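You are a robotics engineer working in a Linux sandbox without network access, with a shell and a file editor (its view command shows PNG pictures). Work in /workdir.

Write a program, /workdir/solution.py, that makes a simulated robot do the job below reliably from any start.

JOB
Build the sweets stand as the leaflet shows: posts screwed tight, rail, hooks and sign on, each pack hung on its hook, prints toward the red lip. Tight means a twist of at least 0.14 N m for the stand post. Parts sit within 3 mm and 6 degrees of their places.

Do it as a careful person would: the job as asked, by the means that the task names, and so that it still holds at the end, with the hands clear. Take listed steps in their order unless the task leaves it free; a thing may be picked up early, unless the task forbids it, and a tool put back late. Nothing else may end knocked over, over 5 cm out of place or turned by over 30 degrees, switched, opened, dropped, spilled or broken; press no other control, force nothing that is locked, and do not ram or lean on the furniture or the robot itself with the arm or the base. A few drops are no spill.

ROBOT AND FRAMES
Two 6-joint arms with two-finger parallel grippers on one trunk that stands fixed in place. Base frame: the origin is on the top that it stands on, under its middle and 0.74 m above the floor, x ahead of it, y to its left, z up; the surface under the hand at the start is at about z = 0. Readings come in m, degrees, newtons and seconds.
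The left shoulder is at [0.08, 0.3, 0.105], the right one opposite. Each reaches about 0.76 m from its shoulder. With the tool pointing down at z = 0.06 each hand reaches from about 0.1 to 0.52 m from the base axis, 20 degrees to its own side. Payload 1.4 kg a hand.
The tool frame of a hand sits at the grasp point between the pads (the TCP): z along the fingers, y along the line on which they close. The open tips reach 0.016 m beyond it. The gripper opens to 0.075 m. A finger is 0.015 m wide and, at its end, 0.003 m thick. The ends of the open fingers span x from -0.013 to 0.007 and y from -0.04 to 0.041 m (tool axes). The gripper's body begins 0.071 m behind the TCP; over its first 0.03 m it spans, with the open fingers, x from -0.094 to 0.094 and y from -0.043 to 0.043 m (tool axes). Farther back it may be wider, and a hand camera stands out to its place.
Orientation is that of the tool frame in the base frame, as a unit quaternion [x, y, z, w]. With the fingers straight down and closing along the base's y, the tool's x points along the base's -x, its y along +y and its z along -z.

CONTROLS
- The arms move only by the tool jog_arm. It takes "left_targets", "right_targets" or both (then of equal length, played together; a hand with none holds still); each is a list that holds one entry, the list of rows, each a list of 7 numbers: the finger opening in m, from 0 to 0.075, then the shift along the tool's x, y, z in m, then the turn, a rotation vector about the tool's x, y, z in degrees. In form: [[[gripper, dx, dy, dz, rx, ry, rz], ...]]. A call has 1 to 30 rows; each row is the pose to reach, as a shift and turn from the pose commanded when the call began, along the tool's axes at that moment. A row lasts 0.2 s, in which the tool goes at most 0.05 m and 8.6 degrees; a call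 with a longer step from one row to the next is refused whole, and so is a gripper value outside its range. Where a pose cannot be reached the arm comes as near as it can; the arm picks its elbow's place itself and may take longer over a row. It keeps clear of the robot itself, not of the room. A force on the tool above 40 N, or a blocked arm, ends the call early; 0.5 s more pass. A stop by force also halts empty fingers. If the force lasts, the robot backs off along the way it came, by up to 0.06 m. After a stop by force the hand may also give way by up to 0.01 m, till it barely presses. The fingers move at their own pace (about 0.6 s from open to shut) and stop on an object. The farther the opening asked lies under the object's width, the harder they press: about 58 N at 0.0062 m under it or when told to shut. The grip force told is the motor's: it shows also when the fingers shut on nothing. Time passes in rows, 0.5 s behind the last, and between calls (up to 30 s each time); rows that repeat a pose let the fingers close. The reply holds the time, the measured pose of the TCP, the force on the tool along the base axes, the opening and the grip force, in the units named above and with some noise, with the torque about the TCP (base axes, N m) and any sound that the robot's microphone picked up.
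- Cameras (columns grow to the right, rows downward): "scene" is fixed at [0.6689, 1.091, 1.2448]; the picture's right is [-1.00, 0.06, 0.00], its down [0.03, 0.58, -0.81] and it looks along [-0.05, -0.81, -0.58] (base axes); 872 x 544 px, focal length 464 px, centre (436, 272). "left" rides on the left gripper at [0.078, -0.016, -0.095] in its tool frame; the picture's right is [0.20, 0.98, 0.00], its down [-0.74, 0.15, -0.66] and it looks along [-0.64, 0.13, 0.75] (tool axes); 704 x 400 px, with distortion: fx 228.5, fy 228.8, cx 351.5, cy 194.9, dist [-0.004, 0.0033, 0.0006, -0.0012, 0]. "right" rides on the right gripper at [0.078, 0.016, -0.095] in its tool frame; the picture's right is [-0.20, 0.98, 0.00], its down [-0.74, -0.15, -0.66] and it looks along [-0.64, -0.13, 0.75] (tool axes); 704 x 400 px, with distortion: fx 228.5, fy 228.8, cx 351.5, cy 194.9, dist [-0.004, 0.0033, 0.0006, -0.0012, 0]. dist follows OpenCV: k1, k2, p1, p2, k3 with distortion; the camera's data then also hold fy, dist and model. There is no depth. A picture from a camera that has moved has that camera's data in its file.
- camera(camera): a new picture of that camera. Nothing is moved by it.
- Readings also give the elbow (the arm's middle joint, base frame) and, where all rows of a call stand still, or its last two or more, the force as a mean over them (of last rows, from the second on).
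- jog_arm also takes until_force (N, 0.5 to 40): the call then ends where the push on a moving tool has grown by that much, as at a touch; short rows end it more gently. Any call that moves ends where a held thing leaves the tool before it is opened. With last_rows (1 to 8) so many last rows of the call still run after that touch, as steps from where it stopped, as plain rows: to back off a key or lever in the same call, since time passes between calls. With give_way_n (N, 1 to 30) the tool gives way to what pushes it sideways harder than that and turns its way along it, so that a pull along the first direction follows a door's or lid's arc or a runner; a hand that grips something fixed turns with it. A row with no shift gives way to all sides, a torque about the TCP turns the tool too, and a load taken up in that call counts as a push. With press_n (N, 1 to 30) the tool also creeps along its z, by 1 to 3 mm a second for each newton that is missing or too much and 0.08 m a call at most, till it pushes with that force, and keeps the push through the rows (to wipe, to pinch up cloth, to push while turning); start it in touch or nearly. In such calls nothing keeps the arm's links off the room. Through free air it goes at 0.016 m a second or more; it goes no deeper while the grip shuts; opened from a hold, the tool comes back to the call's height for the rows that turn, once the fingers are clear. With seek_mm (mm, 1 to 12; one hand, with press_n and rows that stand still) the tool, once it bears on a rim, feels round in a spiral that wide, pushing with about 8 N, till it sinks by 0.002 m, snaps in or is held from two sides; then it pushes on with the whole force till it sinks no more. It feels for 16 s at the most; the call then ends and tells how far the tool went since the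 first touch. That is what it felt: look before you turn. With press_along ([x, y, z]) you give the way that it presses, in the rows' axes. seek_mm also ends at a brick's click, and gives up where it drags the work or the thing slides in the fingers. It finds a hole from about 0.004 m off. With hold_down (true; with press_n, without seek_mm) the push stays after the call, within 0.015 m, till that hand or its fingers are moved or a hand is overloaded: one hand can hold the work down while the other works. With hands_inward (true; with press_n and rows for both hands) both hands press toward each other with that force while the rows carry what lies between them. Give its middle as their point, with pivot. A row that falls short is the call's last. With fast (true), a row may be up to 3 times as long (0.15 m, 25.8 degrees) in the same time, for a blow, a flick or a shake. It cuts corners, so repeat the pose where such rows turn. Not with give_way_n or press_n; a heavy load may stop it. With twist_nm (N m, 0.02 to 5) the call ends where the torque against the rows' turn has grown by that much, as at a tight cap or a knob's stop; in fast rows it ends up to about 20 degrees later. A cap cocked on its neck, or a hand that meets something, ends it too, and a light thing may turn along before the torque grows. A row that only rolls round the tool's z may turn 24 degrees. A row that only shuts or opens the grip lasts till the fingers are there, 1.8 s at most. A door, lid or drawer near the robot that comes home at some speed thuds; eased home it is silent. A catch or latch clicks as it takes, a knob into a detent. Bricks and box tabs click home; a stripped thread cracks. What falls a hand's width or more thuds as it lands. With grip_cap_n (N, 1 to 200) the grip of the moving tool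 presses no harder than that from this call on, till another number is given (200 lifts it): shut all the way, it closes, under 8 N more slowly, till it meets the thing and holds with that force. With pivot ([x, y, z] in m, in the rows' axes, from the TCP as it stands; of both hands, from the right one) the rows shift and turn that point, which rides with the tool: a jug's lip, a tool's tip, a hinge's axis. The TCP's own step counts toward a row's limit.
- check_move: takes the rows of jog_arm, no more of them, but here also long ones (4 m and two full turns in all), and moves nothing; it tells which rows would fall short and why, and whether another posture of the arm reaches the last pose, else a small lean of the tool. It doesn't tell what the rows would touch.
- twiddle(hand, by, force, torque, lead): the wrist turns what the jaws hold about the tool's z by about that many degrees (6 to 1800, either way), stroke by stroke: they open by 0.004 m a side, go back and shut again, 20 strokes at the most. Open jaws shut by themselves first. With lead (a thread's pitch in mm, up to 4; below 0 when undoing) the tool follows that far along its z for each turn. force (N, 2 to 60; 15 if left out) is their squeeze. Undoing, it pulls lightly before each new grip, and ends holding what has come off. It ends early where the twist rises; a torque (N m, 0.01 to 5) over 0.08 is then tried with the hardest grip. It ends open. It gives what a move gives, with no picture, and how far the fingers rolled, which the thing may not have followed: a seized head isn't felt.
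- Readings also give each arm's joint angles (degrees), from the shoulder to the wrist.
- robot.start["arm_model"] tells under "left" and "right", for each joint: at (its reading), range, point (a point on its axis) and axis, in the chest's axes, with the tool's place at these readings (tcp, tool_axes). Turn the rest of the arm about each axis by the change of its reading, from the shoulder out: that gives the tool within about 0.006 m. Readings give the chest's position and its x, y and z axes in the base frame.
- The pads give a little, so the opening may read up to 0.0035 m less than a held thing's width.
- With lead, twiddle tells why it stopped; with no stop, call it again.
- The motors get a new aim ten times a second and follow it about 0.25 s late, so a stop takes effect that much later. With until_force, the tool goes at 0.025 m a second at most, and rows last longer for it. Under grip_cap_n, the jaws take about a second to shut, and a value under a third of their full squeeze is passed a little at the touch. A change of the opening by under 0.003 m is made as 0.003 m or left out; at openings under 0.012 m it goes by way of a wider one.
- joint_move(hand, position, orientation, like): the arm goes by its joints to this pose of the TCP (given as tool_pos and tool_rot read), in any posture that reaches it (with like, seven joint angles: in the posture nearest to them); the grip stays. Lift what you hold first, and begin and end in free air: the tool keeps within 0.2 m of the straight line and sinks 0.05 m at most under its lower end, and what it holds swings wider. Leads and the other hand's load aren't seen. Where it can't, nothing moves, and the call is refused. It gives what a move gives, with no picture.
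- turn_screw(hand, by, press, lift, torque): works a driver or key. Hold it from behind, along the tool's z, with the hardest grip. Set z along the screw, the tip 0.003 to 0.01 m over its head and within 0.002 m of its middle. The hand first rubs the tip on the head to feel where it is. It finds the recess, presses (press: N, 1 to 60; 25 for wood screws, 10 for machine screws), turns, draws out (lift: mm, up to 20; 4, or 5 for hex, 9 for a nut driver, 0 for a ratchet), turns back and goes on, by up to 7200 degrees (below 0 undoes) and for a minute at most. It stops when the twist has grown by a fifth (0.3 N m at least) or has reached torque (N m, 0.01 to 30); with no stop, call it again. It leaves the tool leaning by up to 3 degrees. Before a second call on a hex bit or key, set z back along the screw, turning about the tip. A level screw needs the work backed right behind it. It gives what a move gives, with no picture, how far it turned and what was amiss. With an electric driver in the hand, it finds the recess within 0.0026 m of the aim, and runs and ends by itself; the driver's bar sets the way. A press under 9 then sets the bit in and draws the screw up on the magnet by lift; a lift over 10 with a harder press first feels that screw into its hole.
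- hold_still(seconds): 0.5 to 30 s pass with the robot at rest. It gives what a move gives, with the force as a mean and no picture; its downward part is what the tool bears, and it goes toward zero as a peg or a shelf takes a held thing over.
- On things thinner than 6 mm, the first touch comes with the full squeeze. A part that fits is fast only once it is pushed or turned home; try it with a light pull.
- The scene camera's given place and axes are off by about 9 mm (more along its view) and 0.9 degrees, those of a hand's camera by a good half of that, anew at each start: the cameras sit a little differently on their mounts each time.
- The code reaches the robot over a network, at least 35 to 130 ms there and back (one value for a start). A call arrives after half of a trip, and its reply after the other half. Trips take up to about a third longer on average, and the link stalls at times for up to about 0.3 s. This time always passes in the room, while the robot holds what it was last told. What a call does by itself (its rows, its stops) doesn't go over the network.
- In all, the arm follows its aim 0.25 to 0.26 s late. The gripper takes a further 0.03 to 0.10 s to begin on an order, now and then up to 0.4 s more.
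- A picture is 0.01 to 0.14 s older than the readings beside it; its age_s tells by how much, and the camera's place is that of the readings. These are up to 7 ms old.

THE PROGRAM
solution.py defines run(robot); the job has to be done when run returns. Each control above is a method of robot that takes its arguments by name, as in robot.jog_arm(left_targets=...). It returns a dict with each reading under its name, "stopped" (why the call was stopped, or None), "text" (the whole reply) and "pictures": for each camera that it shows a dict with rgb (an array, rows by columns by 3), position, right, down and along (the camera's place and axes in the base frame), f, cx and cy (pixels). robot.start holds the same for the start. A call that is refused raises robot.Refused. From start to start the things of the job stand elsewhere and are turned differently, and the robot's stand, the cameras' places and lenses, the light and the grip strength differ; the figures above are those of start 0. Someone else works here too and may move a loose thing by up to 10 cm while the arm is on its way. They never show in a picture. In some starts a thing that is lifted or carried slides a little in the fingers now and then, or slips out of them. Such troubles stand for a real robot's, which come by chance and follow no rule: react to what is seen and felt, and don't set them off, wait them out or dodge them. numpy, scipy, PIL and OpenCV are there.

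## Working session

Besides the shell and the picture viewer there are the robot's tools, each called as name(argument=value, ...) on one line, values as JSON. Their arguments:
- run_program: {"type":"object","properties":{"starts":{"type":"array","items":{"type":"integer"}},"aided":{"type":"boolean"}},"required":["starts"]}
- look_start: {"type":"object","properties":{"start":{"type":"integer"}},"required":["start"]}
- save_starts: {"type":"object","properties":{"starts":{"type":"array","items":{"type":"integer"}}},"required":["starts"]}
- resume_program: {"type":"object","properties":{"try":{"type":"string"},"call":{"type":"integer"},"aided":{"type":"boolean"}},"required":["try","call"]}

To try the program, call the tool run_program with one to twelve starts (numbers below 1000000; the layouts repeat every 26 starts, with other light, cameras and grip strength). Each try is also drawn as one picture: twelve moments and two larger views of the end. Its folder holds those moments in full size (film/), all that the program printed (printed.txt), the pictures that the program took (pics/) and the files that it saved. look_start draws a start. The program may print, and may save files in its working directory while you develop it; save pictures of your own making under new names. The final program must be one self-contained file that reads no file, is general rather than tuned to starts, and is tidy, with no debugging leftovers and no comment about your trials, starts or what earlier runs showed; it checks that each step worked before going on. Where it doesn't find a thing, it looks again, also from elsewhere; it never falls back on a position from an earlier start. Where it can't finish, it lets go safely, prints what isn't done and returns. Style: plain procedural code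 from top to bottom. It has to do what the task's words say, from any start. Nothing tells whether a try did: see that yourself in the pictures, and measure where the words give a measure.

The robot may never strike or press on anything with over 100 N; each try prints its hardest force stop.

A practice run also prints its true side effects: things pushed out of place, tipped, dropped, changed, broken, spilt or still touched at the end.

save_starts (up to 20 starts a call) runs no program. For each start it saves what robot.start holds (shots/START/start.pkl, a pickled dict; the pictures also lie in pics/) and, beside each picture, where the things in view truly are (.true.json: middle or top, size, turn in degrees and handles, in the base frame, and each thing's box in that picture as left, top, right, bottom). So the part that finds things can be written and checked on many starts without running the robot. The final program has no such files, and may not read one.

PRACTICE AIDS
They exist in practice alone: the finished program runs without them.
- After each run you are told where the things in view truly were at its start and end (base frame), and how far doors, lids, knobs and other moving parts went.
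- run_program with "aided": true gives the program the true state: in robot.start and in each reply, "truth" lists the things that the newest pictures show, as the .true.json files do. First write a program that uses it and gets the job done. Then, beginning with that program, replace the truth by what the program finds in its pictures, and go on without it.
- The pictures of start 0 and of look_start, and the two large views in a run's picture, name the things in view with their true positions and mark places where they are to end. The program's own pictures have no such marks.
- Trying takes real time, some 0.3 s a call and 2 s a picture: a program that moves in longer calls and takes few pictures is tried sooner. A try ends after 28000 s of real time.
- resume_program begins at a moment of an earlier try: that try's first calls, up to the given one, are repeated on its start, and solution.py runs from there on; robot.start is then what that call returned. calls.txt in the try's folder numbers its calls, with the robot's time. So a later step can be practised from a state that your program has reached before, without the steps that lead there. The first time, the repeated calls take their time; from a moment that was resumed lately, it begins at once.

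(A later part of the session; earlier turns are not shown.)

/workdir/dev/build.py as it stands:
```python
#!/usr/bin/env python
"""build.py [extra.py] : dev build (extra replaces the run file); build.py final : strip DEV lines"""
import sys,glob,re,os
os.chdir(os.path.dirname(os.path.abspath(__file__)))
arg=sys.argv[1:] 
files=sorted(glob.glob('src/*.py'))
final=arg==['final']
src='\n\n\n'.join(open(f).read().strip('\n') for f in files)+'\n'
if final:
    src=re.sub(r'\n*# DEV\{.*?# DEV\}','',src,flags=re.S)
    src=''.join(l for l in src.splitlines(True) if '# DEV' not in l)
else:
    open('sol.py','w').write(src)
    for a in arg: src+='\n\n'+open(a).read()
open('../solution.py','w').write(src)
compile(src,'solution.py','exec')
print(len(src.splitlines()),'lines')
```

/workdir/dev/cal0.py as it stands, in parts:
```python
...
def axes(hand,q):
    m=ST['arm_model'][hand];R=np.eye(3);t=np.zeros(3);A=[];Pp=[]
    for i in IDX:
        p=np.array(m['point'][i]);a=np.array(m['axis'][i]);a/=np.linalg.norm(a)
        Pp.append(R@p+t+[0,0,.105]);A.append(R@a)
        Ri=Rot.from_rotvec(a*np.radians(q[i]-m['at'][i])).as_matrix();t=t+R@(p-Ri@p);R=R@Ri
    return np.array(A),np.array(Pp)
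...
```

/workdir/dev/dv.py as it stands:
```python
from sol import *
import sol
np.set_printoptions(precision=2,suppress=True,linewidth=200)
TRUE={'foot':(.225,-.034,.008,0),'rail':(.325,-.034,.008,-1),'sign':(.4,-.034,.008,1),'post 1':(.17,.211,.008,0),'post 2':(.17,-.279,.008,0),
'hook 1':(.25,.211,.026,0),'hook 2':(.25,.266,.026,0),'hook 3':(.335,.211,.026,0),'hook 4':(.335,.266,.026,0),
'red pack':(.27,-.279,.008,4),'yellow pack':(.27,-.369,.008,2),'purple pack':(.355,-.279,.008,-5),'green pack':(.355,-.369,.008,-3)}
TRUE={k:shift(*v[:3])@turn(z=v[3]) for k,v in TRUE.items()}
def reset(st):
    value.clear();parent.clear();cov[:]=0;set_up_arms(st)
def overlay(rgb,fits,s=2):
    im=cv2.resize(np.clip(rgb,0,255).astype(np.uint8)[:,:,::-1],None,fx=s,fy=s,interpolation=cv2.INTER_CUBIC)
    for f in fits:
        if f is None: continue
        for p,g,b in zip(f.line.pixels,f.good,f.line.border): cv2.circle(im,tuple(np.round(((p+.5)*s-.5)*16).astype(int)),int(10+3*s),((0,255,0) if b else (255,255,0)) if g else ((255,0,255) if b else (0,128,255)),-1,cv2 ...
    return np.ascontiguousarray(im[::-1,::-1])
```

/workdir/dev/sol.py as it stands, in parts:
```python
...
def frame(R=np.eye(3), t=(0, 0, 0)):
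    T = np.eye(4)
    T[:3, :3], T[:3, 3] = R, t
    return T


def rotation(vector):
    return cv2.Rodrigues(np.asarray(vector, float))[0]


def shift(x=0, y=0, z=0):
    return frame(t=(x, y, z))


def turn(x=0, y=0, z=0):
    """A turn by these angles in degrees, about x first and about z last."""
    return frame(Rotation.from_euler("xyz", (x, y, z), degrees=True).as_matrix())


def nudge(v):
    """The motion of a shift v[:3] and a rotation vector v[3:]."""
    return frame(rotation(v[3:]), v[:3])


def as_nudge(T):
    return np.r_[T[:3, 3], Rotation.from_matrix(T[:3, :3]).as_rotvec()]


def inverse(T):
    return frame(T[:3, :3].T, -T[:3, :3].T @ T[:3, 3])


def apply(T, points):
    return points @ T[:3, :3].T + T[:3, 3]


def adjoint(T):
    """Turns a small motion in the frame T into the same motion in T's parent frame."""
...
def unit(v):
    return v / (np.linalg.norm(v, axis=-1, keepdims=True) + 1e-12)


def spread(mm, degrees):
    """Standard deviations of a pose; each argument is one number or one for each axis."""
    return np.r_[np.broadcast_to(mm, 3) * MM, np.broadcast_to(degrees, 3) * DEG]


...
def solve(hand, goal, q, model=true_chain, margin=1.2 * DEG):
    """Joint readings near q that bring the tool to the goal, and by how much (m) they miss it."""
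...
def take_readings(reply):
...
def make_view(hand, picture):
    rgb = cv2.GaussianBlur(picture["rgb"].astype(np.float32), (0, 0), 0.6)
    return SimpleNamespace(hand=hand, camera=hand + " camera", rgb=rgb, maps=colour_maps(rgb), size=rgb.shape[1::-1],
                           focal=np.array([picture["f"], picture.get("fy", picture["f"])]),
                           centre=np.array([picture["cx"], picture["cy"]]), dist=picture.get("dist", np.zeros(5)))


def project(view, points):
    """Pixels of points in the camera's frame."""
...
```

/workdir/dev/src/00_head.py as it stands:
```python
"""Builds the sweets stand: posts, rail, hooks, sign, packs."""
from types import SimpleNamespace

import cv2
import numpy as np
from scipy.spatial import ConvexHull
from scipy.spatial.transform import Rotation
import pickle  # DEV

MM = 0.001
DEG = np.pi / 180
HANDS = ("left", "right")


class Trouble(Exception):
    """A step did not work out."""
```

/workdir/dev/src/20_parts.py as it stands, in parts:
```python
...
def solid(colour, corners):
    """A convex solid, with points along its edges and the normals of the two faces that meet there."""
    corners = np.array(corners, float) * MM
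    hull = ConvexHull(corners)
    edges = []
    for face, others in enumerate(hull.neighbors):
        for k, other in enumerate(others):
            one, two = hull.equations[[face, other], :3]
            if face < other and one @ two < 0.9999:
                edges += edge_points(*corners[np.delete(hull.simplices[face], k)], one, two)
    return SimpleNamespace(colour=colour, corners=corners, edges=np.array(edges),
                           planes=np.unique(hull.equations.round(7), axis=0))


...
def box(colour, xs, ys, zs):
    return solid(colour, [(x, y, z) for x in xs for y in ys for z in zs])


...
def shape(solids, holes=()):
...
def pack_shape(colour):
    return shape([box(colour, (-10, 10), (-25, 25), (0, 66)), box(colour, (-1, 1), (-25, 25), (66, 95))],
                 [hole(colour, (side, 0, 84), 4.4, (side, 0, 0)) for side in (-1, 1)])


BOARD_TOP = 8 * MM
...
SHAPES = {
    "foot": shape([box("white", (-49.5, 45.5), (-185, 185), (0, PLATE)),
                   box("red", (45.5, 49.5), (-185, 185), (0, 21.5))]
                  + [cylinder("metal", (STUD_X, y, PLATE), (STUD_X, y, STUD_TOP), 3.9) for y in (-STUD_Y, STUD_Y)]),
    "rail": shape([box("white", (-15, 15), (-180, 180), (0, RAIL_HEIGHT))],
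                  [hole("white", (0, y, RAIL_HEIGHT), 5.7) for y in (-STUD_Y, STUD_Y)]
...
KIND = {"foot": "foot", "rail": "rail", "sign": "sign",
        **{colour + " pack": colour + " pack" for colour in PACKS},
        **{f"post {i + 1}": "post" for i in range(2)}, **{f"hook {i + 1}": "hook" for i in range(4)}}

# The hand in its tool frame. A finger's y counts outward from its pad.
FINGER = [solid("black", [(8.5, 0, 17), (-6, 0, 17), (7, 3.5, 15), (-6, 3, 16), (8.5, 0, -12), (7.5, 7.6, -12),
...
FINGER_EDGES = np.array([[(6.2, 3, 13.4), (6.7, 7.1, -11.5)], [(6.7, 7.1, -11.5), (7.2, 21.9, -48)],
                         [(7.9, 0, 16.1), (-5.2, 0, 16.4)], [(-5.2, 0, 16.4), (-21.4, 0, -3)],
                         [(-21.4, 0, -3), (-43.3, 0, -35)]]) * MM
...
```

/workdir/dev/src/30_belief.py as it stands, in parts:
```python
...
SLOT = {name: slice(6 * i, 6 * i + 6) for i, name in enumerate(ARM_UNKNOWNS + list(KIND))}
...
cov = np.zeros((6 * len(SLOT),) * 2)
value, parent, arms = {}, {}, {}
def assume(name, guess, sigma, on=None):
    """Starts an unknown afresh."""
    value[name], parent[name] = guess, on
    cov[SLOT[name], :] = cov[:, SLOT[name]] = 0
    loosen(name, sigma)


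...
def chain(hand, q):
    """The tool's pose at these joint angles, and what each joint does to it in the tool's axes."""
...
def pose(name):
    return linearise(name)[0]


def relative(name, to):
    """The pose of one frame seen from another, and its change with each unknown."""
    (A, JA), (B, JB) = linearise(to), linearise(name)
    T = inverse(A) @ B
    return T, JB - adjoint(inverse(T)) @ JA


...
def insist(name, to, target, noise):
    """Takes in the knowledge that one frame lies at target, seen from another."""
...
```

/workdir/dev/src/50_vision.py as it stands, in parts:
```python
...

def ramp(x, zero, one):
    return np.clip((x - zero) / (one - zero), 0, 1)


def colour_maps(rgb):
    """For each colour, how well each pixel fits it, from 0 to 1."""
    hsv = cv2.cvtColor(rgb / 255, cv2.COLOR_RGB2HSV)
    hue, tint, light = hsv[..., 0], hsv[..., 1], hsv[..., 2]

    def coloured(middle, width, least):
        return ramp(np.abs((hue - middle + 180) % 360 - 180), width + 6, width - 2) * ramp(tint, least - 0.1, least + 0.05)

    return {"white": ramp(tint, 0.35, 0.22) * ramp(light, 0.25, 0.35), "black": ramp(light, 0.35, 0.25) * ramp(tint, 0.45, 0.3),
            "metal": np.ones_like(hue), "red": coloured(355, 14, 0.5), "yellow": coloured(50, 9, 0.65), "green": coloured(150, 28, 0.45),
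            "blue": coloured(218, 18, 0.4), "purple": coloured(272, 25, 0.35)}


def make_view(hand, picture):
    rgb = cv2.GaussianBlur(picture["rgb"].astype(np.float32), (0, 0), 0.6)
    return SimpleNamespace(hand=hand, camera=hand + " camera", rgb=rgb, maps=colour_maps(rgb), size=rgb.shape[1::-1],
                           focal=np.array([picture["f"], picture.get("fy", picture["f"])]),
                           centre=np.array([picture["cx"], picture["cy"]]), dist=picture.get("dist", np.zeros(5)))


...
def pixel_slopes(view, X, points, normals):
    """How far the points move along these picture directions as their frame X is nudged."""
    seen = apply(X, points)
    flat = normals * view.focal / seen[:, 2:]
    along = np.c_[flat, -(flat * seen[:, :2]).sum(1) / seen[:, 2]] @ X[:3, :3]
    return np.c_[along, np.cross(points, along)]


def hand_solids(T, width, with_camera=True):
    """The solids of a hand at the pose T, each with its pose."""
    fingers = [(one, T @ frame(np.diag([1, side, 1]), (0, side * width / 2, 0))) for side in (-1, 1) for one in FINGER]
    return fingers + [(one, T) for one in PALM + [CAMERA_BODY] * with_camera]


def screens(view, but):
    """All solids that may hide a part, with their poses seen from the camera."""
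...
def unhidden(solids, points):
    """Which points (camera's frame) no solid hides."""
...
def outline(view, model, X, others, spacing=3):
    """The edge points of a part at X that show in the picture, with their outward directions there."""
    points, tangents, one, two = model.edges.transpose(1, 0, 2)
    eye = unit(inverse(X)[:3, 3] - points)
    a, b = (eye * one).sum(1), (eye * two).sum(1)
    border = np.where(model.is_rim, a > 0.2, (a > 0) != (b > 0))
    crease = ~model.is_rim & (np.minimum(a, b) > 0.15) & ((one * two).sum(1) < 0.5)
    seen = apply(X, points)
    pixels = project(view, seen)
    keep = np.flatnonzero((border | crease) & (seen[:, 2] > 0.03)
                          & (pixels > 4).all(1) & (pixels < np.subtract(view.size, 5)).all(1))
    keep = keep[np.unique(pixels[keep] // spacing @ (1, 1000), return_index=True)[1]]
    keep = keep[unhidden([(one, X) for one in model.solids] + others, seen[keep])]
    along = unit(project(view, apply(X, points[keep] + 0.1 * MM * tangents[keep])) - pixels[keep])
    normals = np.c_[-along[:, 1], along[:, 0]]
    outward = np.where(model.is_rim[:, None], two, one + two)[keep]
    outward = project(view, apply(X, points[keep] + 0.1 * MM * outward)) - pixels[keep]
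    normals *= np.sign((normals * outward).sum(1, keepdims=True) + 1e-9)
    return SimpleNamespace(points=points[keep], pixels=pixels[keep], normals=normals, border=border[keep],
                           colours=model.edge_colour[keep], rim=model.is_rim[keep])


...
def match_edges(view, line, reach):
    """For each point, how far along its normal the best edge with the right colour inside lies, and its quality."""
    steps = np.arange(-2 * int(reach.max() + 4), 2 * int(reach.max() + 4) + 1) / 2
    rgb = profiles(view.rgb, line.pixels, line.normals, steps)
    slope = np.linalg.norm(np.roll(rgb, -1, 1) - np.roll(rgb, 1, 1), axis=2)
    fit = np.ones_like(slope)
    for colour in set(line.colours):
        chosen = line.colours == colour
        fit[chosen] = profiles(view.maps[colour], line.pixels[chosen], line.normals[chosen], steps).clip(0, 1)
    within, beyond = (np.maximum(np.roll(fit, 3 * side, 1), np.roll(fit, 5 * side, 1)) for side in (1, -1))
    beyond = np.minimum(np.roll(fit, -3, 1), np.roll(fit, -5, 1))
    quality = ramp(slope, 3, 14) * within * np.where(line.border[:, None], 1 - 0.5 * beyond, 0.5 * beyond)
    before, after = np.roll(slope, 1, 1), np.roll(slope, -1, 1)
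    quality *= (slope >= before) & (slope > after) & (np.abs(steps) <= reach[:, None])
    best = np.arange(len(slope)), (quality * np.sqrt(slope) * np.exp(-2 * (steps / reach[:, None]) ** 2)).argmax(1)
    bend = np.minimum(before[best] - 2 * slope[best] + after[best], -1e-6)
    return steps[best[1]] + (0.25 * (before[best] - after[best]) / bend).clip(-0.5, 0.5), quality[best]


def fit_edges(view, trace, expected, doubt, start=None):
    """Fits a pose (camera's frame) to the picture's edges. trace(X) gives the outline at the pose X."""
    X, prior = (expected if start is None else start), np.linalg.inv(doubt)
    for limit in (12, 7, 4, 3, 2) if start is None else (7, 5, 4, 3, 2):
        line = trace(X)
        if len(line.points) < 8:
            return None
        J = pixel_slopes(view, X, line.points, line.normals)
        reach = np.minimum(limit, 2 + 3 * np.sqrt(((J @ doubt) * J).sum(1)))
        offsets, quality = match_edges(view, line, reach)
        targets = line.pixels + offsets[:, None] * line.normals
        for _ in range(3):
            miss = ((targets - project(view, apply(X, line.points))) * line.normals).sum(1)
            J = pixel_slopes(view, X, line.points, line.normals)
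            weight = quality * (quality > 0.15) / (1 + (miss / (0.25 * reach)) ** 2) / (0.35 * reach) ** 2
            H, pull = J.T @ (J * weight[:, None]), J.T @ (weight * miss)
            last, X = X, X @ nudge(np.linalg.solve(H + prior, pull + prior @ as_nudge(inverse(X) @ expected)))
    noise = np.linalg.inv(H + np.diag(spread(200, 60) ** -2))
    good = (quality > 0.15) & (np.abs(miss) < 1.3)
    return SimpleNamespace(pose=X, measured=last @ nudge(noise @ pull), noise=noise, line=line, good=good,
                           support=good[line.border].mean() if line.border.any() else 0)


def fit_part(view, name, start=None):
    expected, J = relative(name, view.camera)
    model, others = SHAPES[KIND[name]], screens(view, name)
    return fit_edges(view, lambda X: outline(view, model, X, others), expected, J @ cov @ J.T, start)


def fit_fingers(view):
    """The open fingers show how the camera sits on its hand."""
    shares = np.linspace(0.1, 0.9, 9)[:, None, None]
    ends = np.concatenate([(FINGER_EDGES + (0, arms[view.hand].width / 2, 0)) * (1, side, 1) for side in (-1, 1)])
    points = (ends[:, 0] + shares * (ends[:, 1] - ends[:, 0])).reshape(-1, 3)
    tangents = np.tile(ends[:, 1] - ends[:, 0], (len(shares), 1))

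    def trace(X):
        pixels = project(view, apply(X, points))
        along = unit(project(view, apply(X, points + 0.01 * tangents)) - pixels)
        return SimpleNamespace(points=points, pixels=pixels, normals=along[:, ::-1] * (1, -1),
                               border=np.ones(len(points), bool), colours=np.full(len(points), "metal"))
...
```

View /workdir/v/a.png

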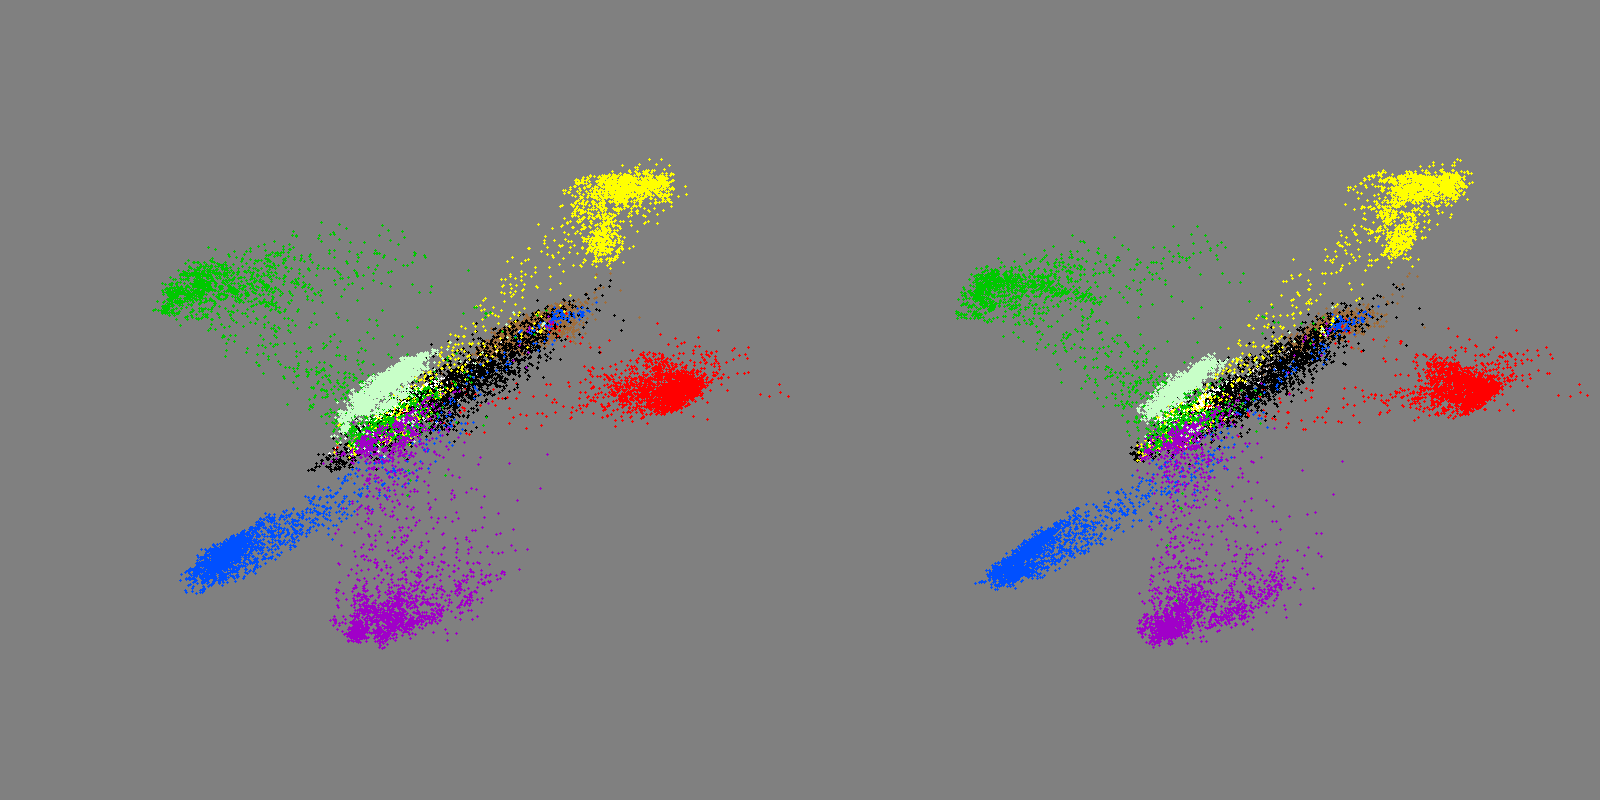

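```bash
cd /workdir/dev; cat > t3.py <<'E'
from dv import *
res=pickle.load(open('t1.pkl','rb'))
def rect(p,view,X,o,u,v,w,h,s=5):
    a,b=np.meshgrid(np.arange(w*s)/s,np.arange(h*s)/s);P=(np.array(o)+a[...,None]*u+b[...,None]*v).reshape(-1,3)*MM
    uv=project(view,apply(X,P)).reshape(h*s,w*s,2).astype(np.float32)
    return cv2.remap(p['rgb'][:,:,::-1],uv,None,cv2.INTER_CUBIC)
ims=[]
for s,i in((1,8),(4,8),(7,8)):
    h,p,C,P=res[s][i];view=make_view(h,p)
    for n in('red pack','yellow pack'):
        im=rect(p,view,inverse(C)@P[n],(-10,35,105),(0,-1,0),(0,0,-1),70,115,3)
        for y in(10,60): cv2.line(im,(y*3,0),(y*3,400),(0,255,0))
        for z in(39,105): cv2.line(im,(0,z*3),(400,z*3),(0,255,0))
        ims.append(im)
row=np.hstack(ims)
V=pickle.load(open('../runs/007_start0/views.pkl','rb'))
ims=[cv2.resize(c['pictures'][h]['rgb'][::-1,::-1,::-1],(420,239),interpolation=cv2.INTER_AREA) for h,r,c in V[10:19]]
cv2.imwrite('../v/a.png',np.vstack([row]+[np.hstack(ims[i:i+3]) for i in(0,3,6)]))
E
python t3.py
```

```text
(no output)
```

View /workdir/v/a.png

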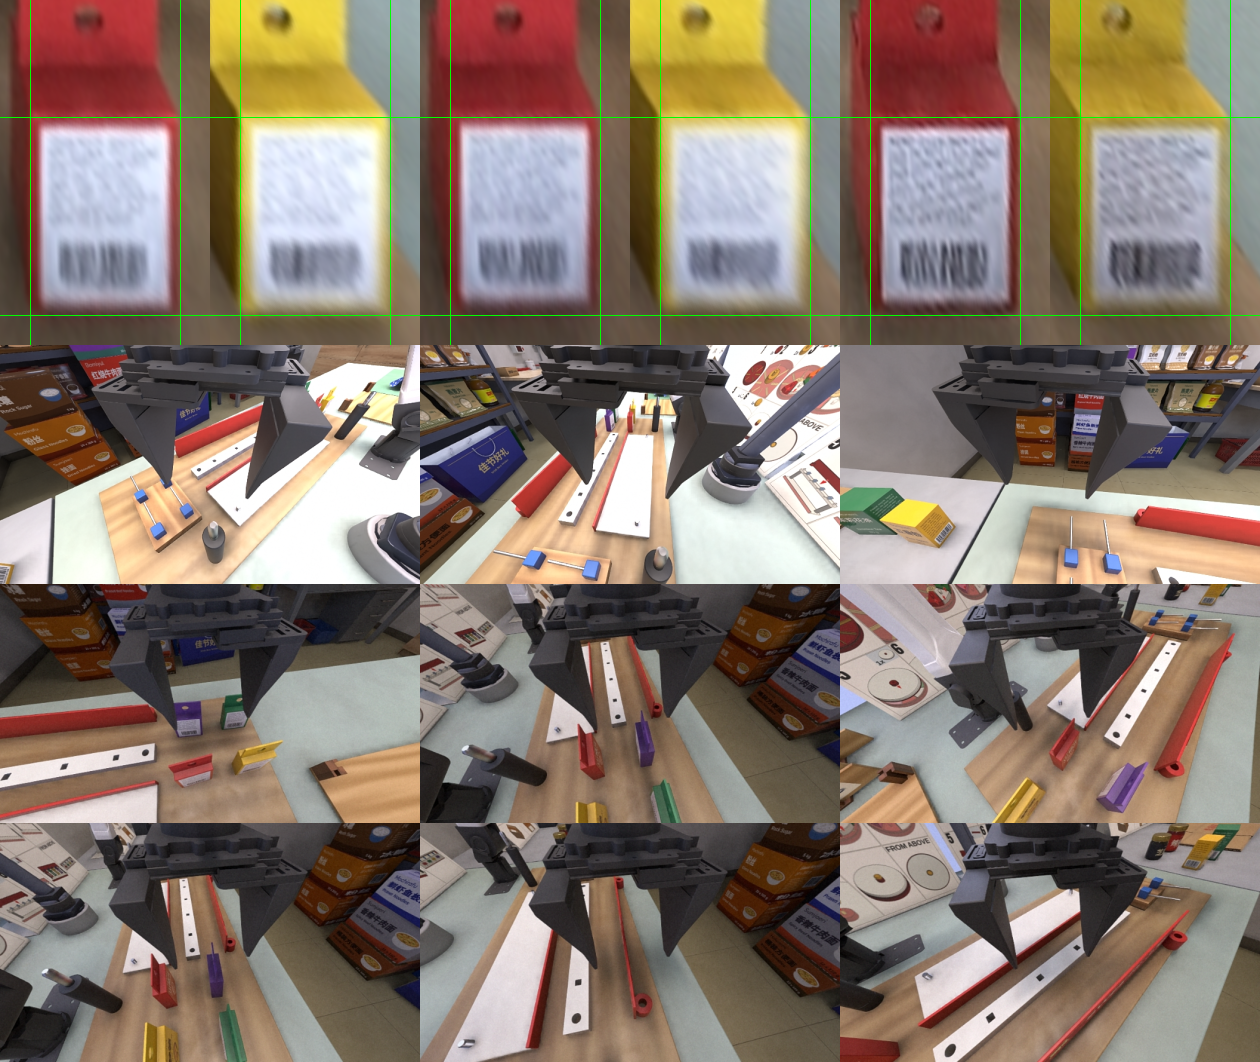

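```bash
cd /workdir/dev; python - <<'E'
s=open('src/20_parts.py').read()
s=s.replace('''    return shape([box(colour, (-10, 10), (-25, 25), (0, 66)), box(colour, (-1, 1), (-25, 25), (66, 95))],
''','''    label = box("white", (-10.2, -9), (-22, 22), (3, 63))
    label.facing = np.array([-1, 0, 0])
    return shape([box(colour, (-10, 10), (-25, 25), (0, 66)), box(colour, (-1, 1), (-25, 25), (66, 95)), label],
''')
s=s.replace("edges=np.array(edges),\n                           planes","edges=np.array(edges), facing=np.zeros(3),\n                           planes")
s=s.replace('''# The hand in its tool''','''# How each kind of part may rest: its pose over a spot of the board, and by how much that may vary.
STANDING = shift(z=BOARD_TOP), spread((30, 30, 0.1), (0.05, 0.05, 10))
RESTS = {kind: [STANDING] for kind in SHAPES}
RESTS["hook"] = [(shift(z=BOARD_TOP + 18 * MM), spread((30, 30, 0.4), (1, 1, 10)))]

# The hand in its tool''')
open('src/20_parts.py','w').write(s)

s=open('src/50_vision.py').read()
a=s.index('    hue, tint, light');b=s.index('def make_view')
s=s[:a]+'''    hue, tint, light = hsv[..., 0], hsv[..., 1], hsv[..., 2]
    wood = light[(np.abs(hue - 29) < 8) & (np.abs(tint - 0.37) < 0.14)]
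    light = light / (np.percentile(wood, 75).clip(0.35, 0.85) if wood.size > 3000 else 0.5)

    def coloured(middle, width, least):
        near = ramp(np.abs((hue - middle + 180) % 360 - 180), width + 4, width - 4)
        return near * ramp(tint, least - 0.08, least + 0.08)

    return {"white": ramp(tint, 0.27, 0.17) * ramp(light, 0.55, 0.75),
            "black": ramp(light, 0.65, 0.45) * ramp(tint * light, 0.2, 0.13),
            "metal": np.ones_like(hue), "red": coloured(358, 17, 0.42), "yellow": coloured(47, 15, 0.56),
            "green": coloured(145, 32, 0.28), "blue": coloured(220, 20, 0.28), "purple": coloured(275, 30, 0.3)}


'''+s[b:]
s=s.replace('''    return SimpleNamespace(points=points[keep], pixels=pixels[keep], normals=normals, border=border[keep],
                           colours=model.edge_colour[keep], rim=model.is_rim[keep])''','''    within = 1.03 * (seen[keep] - np.c_[2.5 * normals / view.focal, np.zeros(len(keep))] * seen[keep, 2:])
    clear = np.ones(len(keep), bool)
    for printed in model.solids:
        if inverse(X)[:3, 3] @ printed.facing > printed.corners[0] @ printed.facing:
            clear &= unhidden([(printed, X)], within) | (model.edge_colour[keep] == printed.colour)
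    keep = keep[clear]
    return SimpleNamespace(points=points[keep], pixels=pixels[keep], normals=normals[clear],
                           border=border[keep], colours=model.edge_colour[keep])''')
a=s.index('    within, beyond = (');b=s.index('    before, after = np.roll(slope')
s=s[:a]+'''    within = np.maximum(np.roll(fit, 3, 1), np.roll(fit, 6, 1))
    beyond = np.minimum(np.roll(fit, -3, 1), np.roll(fit, -6, 1))
    alike = np.where(reach < 5, 0.5, 0.1)[:, None] * beyond
    quality = ramp(slope, 2, 10) * within * (alike + line.border[:, None] * (1 - beyond))
'''+s[b:]
a=s.index('def fit_edges')
s=s[:a]+'''def fit_edges(view, trace, expected, doubt, start=None):
    """Fits a pose (camera's frame) to the picture's edges. trace(X) gives the outline at the pose X."""
    X, prior, limit = (expected if start is None else start), np.linalg.inv(doubt), 22
    for last_round in range(8, -1, -1):
        line = trace(X)
        if line.border.sum() < 10:
            return None
        J = pixel_slopes(view, X, line.points, line.normals)
        reach = np.minimum(limit, 2.5 + 3 * np.sqrt(((J @ doubt) * J).sum(1)))
        offsets, quality = match_edges(view, line, reach)
        targets = line.pixels + offsets[:, None] * line.normals
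        for _ in range(3):
            miss = ((targets - project(view, apply(X, line.points))) * line.normals).sum(1)
            J = pixel_slopes(view, X, line.points, line.normals)
            weight = quality * (quality > 0.15) / (1 + (miss / (0.25 * reach)) ** 2) / (0.35 * reach) ** 2
            H, pull = J.T @ (J * weight[:, None]), J.T @ (weight * miss)
            last, X = X, X @ nudge(np.linalg.solve(H + prior, pull + prior @ as_nudge(inverse(X) @ expected)))
        if limit == 2:
            break
        limit = max(2, 0.65 * reach.max())
    noise = np.linalg.inv(H + np.diag(spread(200, 60) ** -2))
    measured, noise = last @ nudge(noise @ pull), noise + np.diag(EDGE_ERROR ** 2)
    off = as_nudge(inverse(expected) @ measured)
    good = (quality > 0.15) & (np.abs(miss) < 1.3)
    return SimpleNamespace(pose=X, measured=measured, noise=noise, line=line, good=good, size=line.border.sum(),
                           support=support(J[line.border], good[line.border]),
                           surprise=off @ np.linalg.solve(doubt + noise, off))


def support(J, good):
    """The share of an outline that the picture bears out, along the direction in which it is least."""
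    ways = unit(J[:, :3])
    return eigvalsh(ways[good].T @ ways[good] + 4 * good.mean() * np.eye(3), ways.T @ ways + 4 * np.eye(3))[0]


def fit_part(view, name, start=None):
    expected, J = relative(name, view.camera)
    model, others = SHAPES[KIND[name]], screens(view, name)
    return fit_edges(view, lambda X: outline(view, model, X, others), expected, J @ cov @ J.T, start)


def calibrate_mount(view):
    """The open fingers show how the camera sits on its hand."""
    shares = np.linspace(0.1, 0.9, 9)[:, None, None]
    ends = np.concatenate([(FINGER_EDGES + (0, arms[view.hand].width / 2, 0)) * (1, side, 1) for side in (-1, 1)])
    points = (ends[:, 0] + shares * (ends[:, 1] - ends[:, 0])).reshape(-1, 3)
    tangents = np.tile(ends[:, 1] - ends[:, 0], (len(shares), 1))

    def trace(X):
        pixels = project(view, apply(X, points))
        along = unit(project(view, apply(X, points + 0.01 * tangents)) - pixels)
        return SimpleNamespace(points=points, pixels=pixels, normals=along[:, ::-1] * (1, -1),
                               border=np.ones(len(points), bool), colours=np.full(len(points), "metal"))

    expected, J = relative(view.hand, view.camera)
    doubt = J @ cov @ J.T
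    starts = [expected]
    if doubt.trace() > 1e-4:
        starts = [shift(x * MM, y * MM, z * MM) @ expected for x in range(-8, 9, 2) for y in (-5, 0, 5) for z in (-9, 0, 9)]
    fit = max((fit_edges(view, trace, expected, doubt, start, 4.5) for start in starts), key=lambda fit: fit.support)
    if fit.support > 0.7:
        insist(view.hand, view.camera, fit.measured, fit.noise)
    return fit


def paint(view, solids, canvas, corner=(0, 0), ink=1):
    for one, X in solids:
        seen = apply(X, one.corners)
        if seen[:, 2].min() > 0.005:
            hull = cv2.convexHull(((project(view, seen) - corner) * 16).astype(np.int32))
            cv2.fillConvexPoly(canvas, hull, ink, shift=4)
    return canvas


def overlap(view, model, X, blob, open_to_view):
    """How well the part's silhouette at X, in its colours, covers a blob of the picture: 0 to 1."""
    seen = apply(X, model.corners)
    pixels = project(view, seen)
    (x0, y0), (x1, y1) = (bound.clip(0, view.size).astype(int) for bound in (pixels.min(0), pixels.max(0) + 1))
    if x1 <= x0 or y1 <= y0 or seen[:, 2].min() < 0.01:
        return 0
    window, eye = np.s_[y0:y1, x0:x1], inverse(X)[:3, 3]
    agrees = np.full((y1 - y0, x1 - x0), np.nan, np.float32)
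    for one in model.solids:
        if one.colour != "metal" and (eye - one.corners[0]) @ one.facing >= 0:
            drawn = paint(view, [(one, X)], np.zeros(agrees.shape, np.uint8), (x0, y0)) > 0
            np.copyto(agrees, view.maps[one.colour][window], where=drawn)
    drawn = (agrees >= 0) & open_to_view[window]
    return agrees[drawn].sum() / (drawn.sum() + blob.area - (blob.mask[window] & drawn).sum())


def climb(score, X, step):
    """Shifts and turns a pose on the level as long as its score grows."""
    best = score(X)
    for scale in (1, 0.5, 0.25, 0.125):
        for _ in range(8):
            around = shift(*X[:3, 3])
            moves = [around @ nudge(np.eye(6)[axis] * size * scale * side) @ inverse(around) @ X
                     for axis, size in ((0, step), (1, step), (5, 12 * DEG)) for side in (-1, 1)]
            scores = [score(move) for move in moves]
            if max(scores) <= best:
                break
            best, X = max(scores), moves[np.argmax(scores)]
    return best, X


def guesses(view, name, confirmed):
    """Poses in the room at which the part would look like some blob of the picture, the best first."""
    model, camera = SHAPES[KIND[name]], pose(view.camera)
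    back, blank = inverse(camera), np.zeros(view.size[::-1], np.uint8)
    hands = [pair for hand in HANDS for pair in hand_solids(back @ pose(hand), arms[hand].width, hand != view.hand)]
    parts = [(one, back @ pose(other)) for other in confirmed for one in SHAPES[KIND[other]].solids]
    covered = cv2.dilate(paint(view, hands + parts, blank), np.ones((5, 5))) > 0
    mask = cv2.morphologyEx(((view.maps[model.colour] > 0.5) & ~covered).astype(np.uint8), cv2.MORPH_OPEN, np.ones((2, 2)))
    count, labels, stats, centres = cv2.connectedComponentsWithStats(mask)
    main = model.solids[0].corners
    length = np.ptp(main, axis=0).max()
    found = []
    for label in np.flatnonzero(stats[1:, 4] > 40) + 1:
        ray = camera[:3, :3] @ np.r_[(centres[label] - view.centre) / view.focal, 1]
        blob = SimpleNamespace(mask=labels == label, area=stats[label, 4])
        for rest, sigma in RESTS[KIND[name]]:
            middle = apply(rest, main.mean(0))
            depth = (middle[2] - camera[2, 3]) / min(ray[2], -1e-6)
            x, y, _ = camera[:3, 3] + depth * ray
            extent = stats[label, 2:4].max() * depth / view.focal[0]
            if not (BENCH[0] < x < BENCH[1] and abs(y) < BENCH[2] and 0.3 < extent / length < 3.5):
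                continue

            def score(X):
                return overlap(view, model, back @ X, blob, ~covered)

            seeds = [shift(x, y) @ turn(z=yaw) @ shift(-middle[0], -middle[1]) @ rest for yaw in range(0, 360, 15)]
            seed = max(seeds, key=score)
            if score(seed) > 0.15:
                found.append((*climb(score, seed, min(length / 3, 0.016)), apply(inverse(rest), middle), sigma))
    return sorted((guess for guess in found if guess[0] > 0.5), key=lambda guess: -guess[0])[:3]


def set_down(name, X, sigma):
    """Starts a part afresh at X, with a spread that is given along the room's axes."""
    assume(name, X, np.zeros(6))
    A = adjoint(frame(X[:3, :3].T))
    cov[SLOT[name], SLOT[name]] = A @ np.diag(sigma ** 2) @ A.T


def search(view, name, confirmed):
    """Looks all over the picture for a loose part. Where it is found, it is taken to be there from now on."""
    saved, best = (dict(value), dict(parent), cov.copy()), None
    for likeness, X, middle, sigma in guesses(view, name, confirmed):
        around = shift(*apply(X, middle))
        for yaw in {"hook": (0, 90, 180, 270), "post": (0,)}.get(KIND[name], (0, 180)):
            turned = around @ turn(z=yaw) @ inverse(around) @ X
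            set_down(name, turned, sigma)
            fit = fit_part(view, name)
            if fit and fit.size >= 25:
                fit.merit = fit.support + fit.good[fit.line.border].mean() + likeness
                if best is None or fit.merit > best[0].merit:
                    best = fit, turned, sigma
    value.clear()
    value.update(saved[0])
    parent.update(saved[1])
    cov[:] = saved[2]
    if best is None or best[0].support < 0.7:
        return None
    fit, X, sigma = best
    if name in value:
        again = fit_part(view, name, fit.pose)
        if again and again.support > fit.support - 0.1 and again.surprise < SURPRISE:
            return again
    set_down(name, X, sigma)
    return fit


def study(view, loose):
    """Takes in all that a picture shows. Loose parts that are not where they were are searched for."""
    view.fits, view.missed = {}, []
    for name in KIND:
        fit = fit_part(view, name) if name in value else None
        if fit and fit.support > 0.55 and fit.surprise < SURPRISE:
            insist(name, view.camera, fit.measured, fit.noise)
            view.fits[name] = fit
        elif name not in value or fit:
            view.missed.append(name)
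            view.failed[name] = fit  # DEV
    for name in list(view.missed):
        fit = search(view, name, view.fits) if name in loose else None
        if fit:
            insist(name, view.camera, fit.measured, fit.noise)
            view.fits[name] = fit
            view.missed.remove(name)
            view.searched.append(name)  # DEV
'''
s=s.replace("def fit_edges(view, trace, expected, doubt, start=None):","def fit_edges(view, trace, expected, doubt, start=None, limit=22):").replace("    X, prior, limit = (expected if start is None else start), np.linalg.inv(doubt), 22\n    for last_round in range(8, -1, -1):","    X, prior = (expected if start is None else start), np.linalg.inv(doubt)\n    while True:")
s=s.replace("def ramp(x","EDGE_ERROR = spread(0.15, 0.03)\nSURPRISE = 40\nBENCH = 0.08, 0.55, 0.55\n\n\ndef ramp(x")
s=s.replace("                           focal=np","                           failed={}, searched=[],  # DEV\n                           focal=np")
open('src/50_vision.py','w').write(s)
E
sed -i 's/^from scipy.spatial import ConvexHull/from scipy.linalg import eigvalsh\nfrom scipy.spatial import ConvexHull/' src/00_head.py; ./build.py
cat > t1.py <<'E'
from dv import *
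import sys,time
res={}
show=int(sys.argv[1])
for s in (1,2,4,5,6,7,8,9) if len(sys.argv)<3 else (show,):
    st,V=pickle.load(open(f'../runs/015_start{s}/views.pkl','rb'));reset(st)
    ims=[];t=time.time();out=[]
    for h in HANDS: print('%.2f'%calibrate_mount(make_view(h,st['pictures'][h])).support,end=' ')
    for k in (2,1,3,4,5,6,0,9,8,10,11,12,13,7):
        h,r,p=V[k];take_readings(r);view=make_view(h,p)
        ff=calibrate_mount(view)
        study(view,KIND)
        if s==show: print(k,'%.2f'%ff.support,*['%s%s%s:%.2f/%d'%('*'*(n in view.searched),n[:2],n[-1],f.support,f.surprise) for n,f in view.fits.items()],'|',*['%s%s:%.2f/%d'%(n[:2],n[-1],f.support,f.surprise) for n,f in view.failed.items() if f])
        ims.append(overlay(view.rgb,[ff]+list({**view.failed,**view.fits}.values()),1));out.append((h,p,pose(view.camera),{n:pose(n) for n in list(KIND)+list(HANDS) if n in value},r,view.fits))
    res[s]=out
    E=[]
    G=TRUE['foot']@inverse(pose('foot'))
    for n in KIND:
        if n not in value: E.append(n+' MISSING');continue
        e=min((as_nudge(inverse(TRUE[m])@G@pose(n)) for m in KIND if KIND[m]==KIND[n]),key=lambda e:np.linalg.norm(e[:3]))
        E.append('%.1f/%.0f'%(np.linalg.norm(e[:3])/MM,0 if 'post' in n else e[5]/DEG))
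    print(s,'%.1fs'%(time.time()-t),as_nudge(G)*[1e3,1e3,1e3,57,57,57],*E)
    if s==show: cv2.imwrite('../v/a.png',np.vstack([np.hstack([ims[i],ims[i+7]]) for i in(0,1,3,5)]))
if len(res)>1: pickle.dump(res,open('t1.pkl','wb'))
E
python t1.py 9
```

```text
764 lines
0.93 0.95 1 9.6s [ 2.43 -3.42 -0.59 -0.13 -0.09  1.04] 0.0/0 1.3/-0 1.8/-0 1.9/0 1.7/-0 2.5/-0 1.4/0 1.1/0 5.7/0 6.2/-0 7.1/-1 6.4/-1 6.9/-0
0.96 0.95 2 10.8s [16.49  8.92 -0.09 -0.02 -0.04  1.02] 0.0/0 6.7/-180 6.0/0 5.6/0 6.0/0 6.2/0 5.9/0 1.0/0 3.9/0 5.2/1 2.1/-4 4.7/0 1.4/6
0.93 0.91 4 9.0s [ 2.16  0.9  -0.11 -0.01 -0.04 -1.55] 0.0/0 6.1/0 1.8/0 3.7/-180 5.3/-4 5.5/0 5.4/-179 5.1/0 5.9/0 5.7/1 5.7/-92 4.9/2 6.7/4
0.87 0.94 5 11.1s [-9.86 -0.11 -0.83 -0.05 -0.2  -0.33] 0.0/0 4.5/-0 1.9/0 1.8/0 4.5/-0 4.7/-0 4.2/-180 3.8/0 7.1/0 6.2/2 5.4/-1 4.7/-4 3.4/6
0.97 0.98 6 13.2s [32.04 42.42 -0.23  0.01 -0.08 -2.2 ] 0.0/0 0.8/180 5.9/-0 5.3/-0 3.2/4 5.4/0 5.3/1 3.5/0 94.4/0 0.8/-1 0.8/-3 5.1/2 10.3/-17
0.90 0.90 7 8.7s [ 0.32  2.39 -0.66 -0.01 -0.19  1.68] 0.0/0 1.9/-0 2.5/-0 2.7/-178 1.6/2 2.8/0 1.5/-0 1.3/0 2.4/0 2.8/1 4.0/-0 4.3/5 3.4/0
0.91 0.96 8 9.7s [-0.7  -0.98 -0.53 -0.04 -0.1  -0.14] 0.0/0 1.2/180 2.1/0 1.8/-179 4.5/0 3.6/-3 4.2/1 5.8/0 0.9/0 6.0/-1 5.4/-1 5.3/-1 4.0/2
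0.94 0.97 2 0.94 *fot:0.80/0 *ral:0.96/9 *sin:1.00/7 *rek:0.93/5 *ho1:1.00/4 *ho2:1.00/6 *ho3:0.86/3 |
1 0.93 fot:0.96/36 sin:0.75/5 ho1:1.00/9 ho2:1.00/7 ho3:0.81/3 *ral:0.96/1 *ho4:1.00/1 | ral:0.51/12
3 0.91 fot:0.96/8 ral:0.71/26 sin:1.00/3 rek:0.64/4 *puk:0.77/1 |
4 0.95 fot:0.92/10 ral:0.88/7 sin:0.92/13 puk:0.87/5 ho1:0.80/2 | ho3:0.42/1
5 0.89 fot:0.94/5 ral:0.59/4 sin:0.91/4 puk:0.75/1 rek:0.80/3 ho1:0.91/1 *po1:1.00/1 *po2:0.84/3 *ho3:0.83/1 | ho3:0.53/1
6 0.91 fot:0.72/4 ral:0.64/10 sin:0.67/1 ho3:0.60/1 *ho1:1.00/1 *ho2:0.90/2 *ho4:0.83/0 | po2:0.42/47 ho1:0.53/2 ho2:0.45/3 ho4:0.48/0
0 0.91 ho4:0.90/1 | sin:0.49/4 ho3:0.53/1
9 0.90 sin:0.99/8 puk:0.70/13 rek:0.90/3 ho1:1.00/12 ho2:1.00/6 ho3:0.95/8 ho4:1.00/8 *yek:0.83/5 *po2:1.00/1 | fot:0.25/2 ral:0.18/4 po2:0.13/4
8 0.82 sin:0.96/5 puk:0.66/4 yek:0.82/3 rek:0.84/4 po1:0.60/7 | fot:0.97/49 ral:0.35/2
10 0.86 fot:0.91/29 ral:1.00/7 sin:0.99/12 po2:1.00/6 ho1:0.95/4 ho2:1.00/3 ho3:1.00/2 ho4:1.00/2 |
11 0.75 fot:0.90/29 sin:1.00/16 rek:1.00/4 po2:1.00/1 ho3:1.00/1 ho4:0.91/2 | ral:0.52/16 po1:0.49/20
12 0.85 ral:0.71/13 sin:0.94/2 po2:1.00/4 ho1:0.80/1 ho2:0.93/1 ho3:0.90/0 ho4:0.73/1 | fot:0.32/16 puk:0.03/14
13 0.92 ral:0.96/16 sin:0.92/2 puk:0.83/13 yek:0.73/7 rek:0.75/2 ho2:0.89/1 ho3:1.00/2 *grk:0.81/0 *po1:0.81/2 | fot:0.49/9 po1:0.53/16
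7 0.94 sin:0.90/9 puk:0.79/7 grk:0.62/0 |
9 9.2s [ 4.2   2.14 -0.39 -0.08 -0.08  0.85] 0.0/0 2.0/-0 2.1/-0 1.5/-179 1.7/1 1.9/0 0.9/1 1.4/0 6.9/0 6.9/-1 6.6/-1 3.3/1 7.0/1
```

```bash
cd /workdir/dev; cat > t4.py <<'E'
from dv import *
import sys,time
res=pickle.load(open('t1.pkl','rb'))
out={}
for s,views in res.items():
    st,V=pickle.load(open(f'../runs/015_start{s}/views.pkl','rb'));reset(st)
    for h in HANDS: calibrate_mount(make_view(h,st['pictures'][h]))
    for h,p,C,P,r,fits in views: take_readings(r);calibrate_mount(make_view(h,p))
    mount={h:value[h+' camera'] for h in HANDS}
    for n,X in TRUE.items(): assume(n,X,spread((.3,.3,.05),(.01,.01,.3 if n!='foot' else .01)))
    G=TRUE['foot']@inverse(views[-1][3]['foot']);rows=[];txt=''
    for h,p,C,P,r,fits in views:
        take_readings(r);view=make_view(h,p)
        C0=TRUE['foot']@inverse(fits['foot'].pose) if 'foot' in fits else TRUE['foot']@inverse(P['foot'])@C
        for it in range(3):
            assume(view.camera,C0,spread(4,1));good=[]
            for n in KIND:
                f=fit_part(view,n)
                if f and f.support>.45: insist(n,view.camera,f.measured,f.noise);good.append(f.support)
            C0=value[view.camera]
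        Cv=cov[SLOT[view.camera],SLOT[view.camera]].copy()
        rows.append((h,arms[h].q.copy(),C0,Cv));txt+=' %d:%.2f'%(len(good),np.mean(good) if good else 0)
    out[s]=(st,mount,rows,{n:value[n] for n in KIND});print(s,txt)
for n in KIND: print(n,np.mean([as_nudge(inverse(TRUE[n])@o[3][n]) for o in out.values()],0)*[1e3,1e3,1e3,57,57,57])
pickle.dump(out,open('t4.pkl','wb'))
E
python t4.py
cat > t5.py <<'E'
from dv import *
from scipy.optimize import least_squares
out=pickle.load(open('t4.pkl','rb'))
def torque(h,q):
    arm=arms[h];T=arm.chest;A=[];Pp=[]
    for j,(axis,point) in enumerate(zip(arm.axes,arm.points)):
        A.append(T[:3,:3]@axis);Pp.append(apply(T,point));R=rotation(axis*(q[j]-arm.at[j]));T=T@frame(R,point-R@point)
    com=[(Pp[1]+Pp[2])/2,(Pp[2]+Pp[3])/2,Pp[5]];ms=[1,1,1.2]
    return np.array([sum(A[j]@np.cross(c-Pp[j],[0,0,-9.8*m]) for c,m,k in zip(com,ms,(1,2,5)) if k>=j) for j in range(6)])
for mode in range(4):
  RR=[];XS=[]
  for s,(st,mount,rows,_) in out.items():
    reset(st)
    for h in HANDS:
        rs=[r for r in rows if r[0]==h and np.sqrt(np.diag(r[3])[:3]).max()<.001]
        tq=[torque(h,r[1]) for r in rs]
        def err(x):
            return np.array([as_nudge(inverse(C)@nudge(x[6:12])@chain(h,q+x[:6]+(mode==1)*x[18:24]*t+(mode==2)*x[18:24]*(q-arms[h].at))[0]@mount[h]@nudge(x[12:18])) for (_,q,C,Cv),t in zip(rs,tq)])
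        pr=np.r_[np.full(6,2.5*DEG),spread(6,.7),spread(.4,.1) if mode<3 else spread(3,.5),np.full(6,.5*DEG if mode==1 else .02)]
        sol_=least_squares(lambda x:np.r_[(err(x)/spread(.5,.12)).ravel(),x/pr],np.zeros(24))
        E=err(sol_.x)*[1e3,1e3,1e3,57,57,57];RR.append(E);XS.append(sol_.x)
        if mode==0: print(s,h,len(rs),np.sqrt((E**2).mean(0)))
  print('mode',mode,np.sqrt((np.concatenate(RR)**2).mean(0)));XS=np.array(XS)
  sc=np.r_[[57]*6,[1e3]*3,[57]*3,[1e3]*3,[57]*3,[57]*6]
  print('  mean',XS.mean(0)*sc);print('  std ',XS.std(0)*sc)
E
python t5.py
```

```text
1  12:0.93 7:0.87 6:0.68 6:0.83 6:0.66 5:0.53 3:1.00 12:0.96 7:0.92 7:0.98 5:0.98 8:0.93 2:0.54 3:0.69
2  11:0.91 6:0.94 8:0.70 6:0.77 8:0.68 5:0.68 3:0.87 12:0.90 8:0.93 7:0.98 7:0.83 7:0.93 3:0.53 3:0.78
4  4:0.86 8:0.94 7:0.85 9:0.84 7:0.78 5:0.70 3:0.96 13:0.93 8:0.91 7:0.99 7:0.92 9:0.87 4:0.66 3:0.73
5  4:0.69 8:0.91 7:0.69 7:0.82 5:0.74 3:0.74 3:0.70 13:0.93 7:0.95 7:0.96 6:0.82 9:0.87 6:0.83 3:0.72
6  4:0.76 7:0.97 7:0.78 7:0.89 6:0.77 5:0.61 3:0.93 12:0.89 0:0.00 7:0.93 5:0.85 9:0.89 2:0.57 3:0.64
7  3:0.82 7:0.98 8:0.72 9:0.88 6:0.75 4:0.72 3:0.86 11:0.90 8:0.95 7:0.95 7:0.86 8:0.92 4:0.78 3:0.83Traceback (most recent call last):
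  File "/workdir/dev/t4.py", line 14, in <module>
    C0=TRUE['foot']@inverse(fits['foot'].pose) if 'foot' in fits else TRUE['foot']@inverse(P['foot'])@C
                                                                                           ~^^^^^^^^
KeyError: 'foot'
Traceback (most recent call last):
  File "/workdir/dev/t5.py", line 3, in <module>
    out=pickle.load(open('t4.pkl','rb'))
                    ~~~~^^^^^^^^^^^^^^^
FileNotFoundError: [Errno 2] No such file or directory: 't4.pkl'
```

```bash
cd /workdir/dev; cat > t6.py <<'E'
from dv import *
import sys,time
res=pickle.load(open('t1.pkl','rb'))
ims=[]
for s,i in((1,12),(1,5),(2,4),(4,0)):
    views=res[s]
    st,V=pickle.load(open(f'../runs/015_start{s}/views.pkl','rb'));reset(st)
    for h in HANDS: calibrate_mount(make_view(h,st['pictures'][h]))
    for n,X in TRUE.items(): assume(n,X,spread((.3,.3,.05),(.01,.01,.3 if n!='foot' else .01)))
    h,p,C,P,r,fits=views[i]
    take_readings(r);view=make_view(h,p);print({k:v for k,v in p.items() if k in('f','fy','cx','cy','dist','age_s')})
    C0=TRUE['foot']@inverse(P['foot'])@C
    for it in range(3):
        assume(view.camera,C0,spread(4,1));F=[]
        for n in KIND:
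            f=fit_part(view,n);F.append(f)
            if f and f.support>.45: insist(n,view.camera,f.measured,f.noise)
        C0=value[view.camera]
    ims.append(overlay(view.rgb,F,3)[300:1200,600:1500])
cv2.imwrite('../v/a.png',np.vstack([np.hstack(ims[:2]),np.hstack(ims[2:])]))
E
python t6.py
```

```text
{'f': 228.5, 'cx': 351.5, 'cy': 194.9, 'fy': 228.8, 'dist': array([-0.,  0.,  0., -0.,  0.]), 'age_s': 0.025}
{'f': 228.5, 'cx': 351.5, 'cy': 194.9, 'fy': 228.8, 'dist': array([-0.,  0.,  0., -0.,  0.]), 'age_s': 0.03}
{'f': 228.5, 'cx': 351.5, 'cy': 194.9, 'fy': 228.8, 'dist': array([-0.,  0.,  0., -0.,  0.]), 'age_s': 0.04}
{'f': 228.5, 'cx': 351.5, 'cy': 194.9, 'fy': 228.8, 'dist': array([-0.,  0.,  0., -0.,  0.]), 'age_s': 0.092}
```

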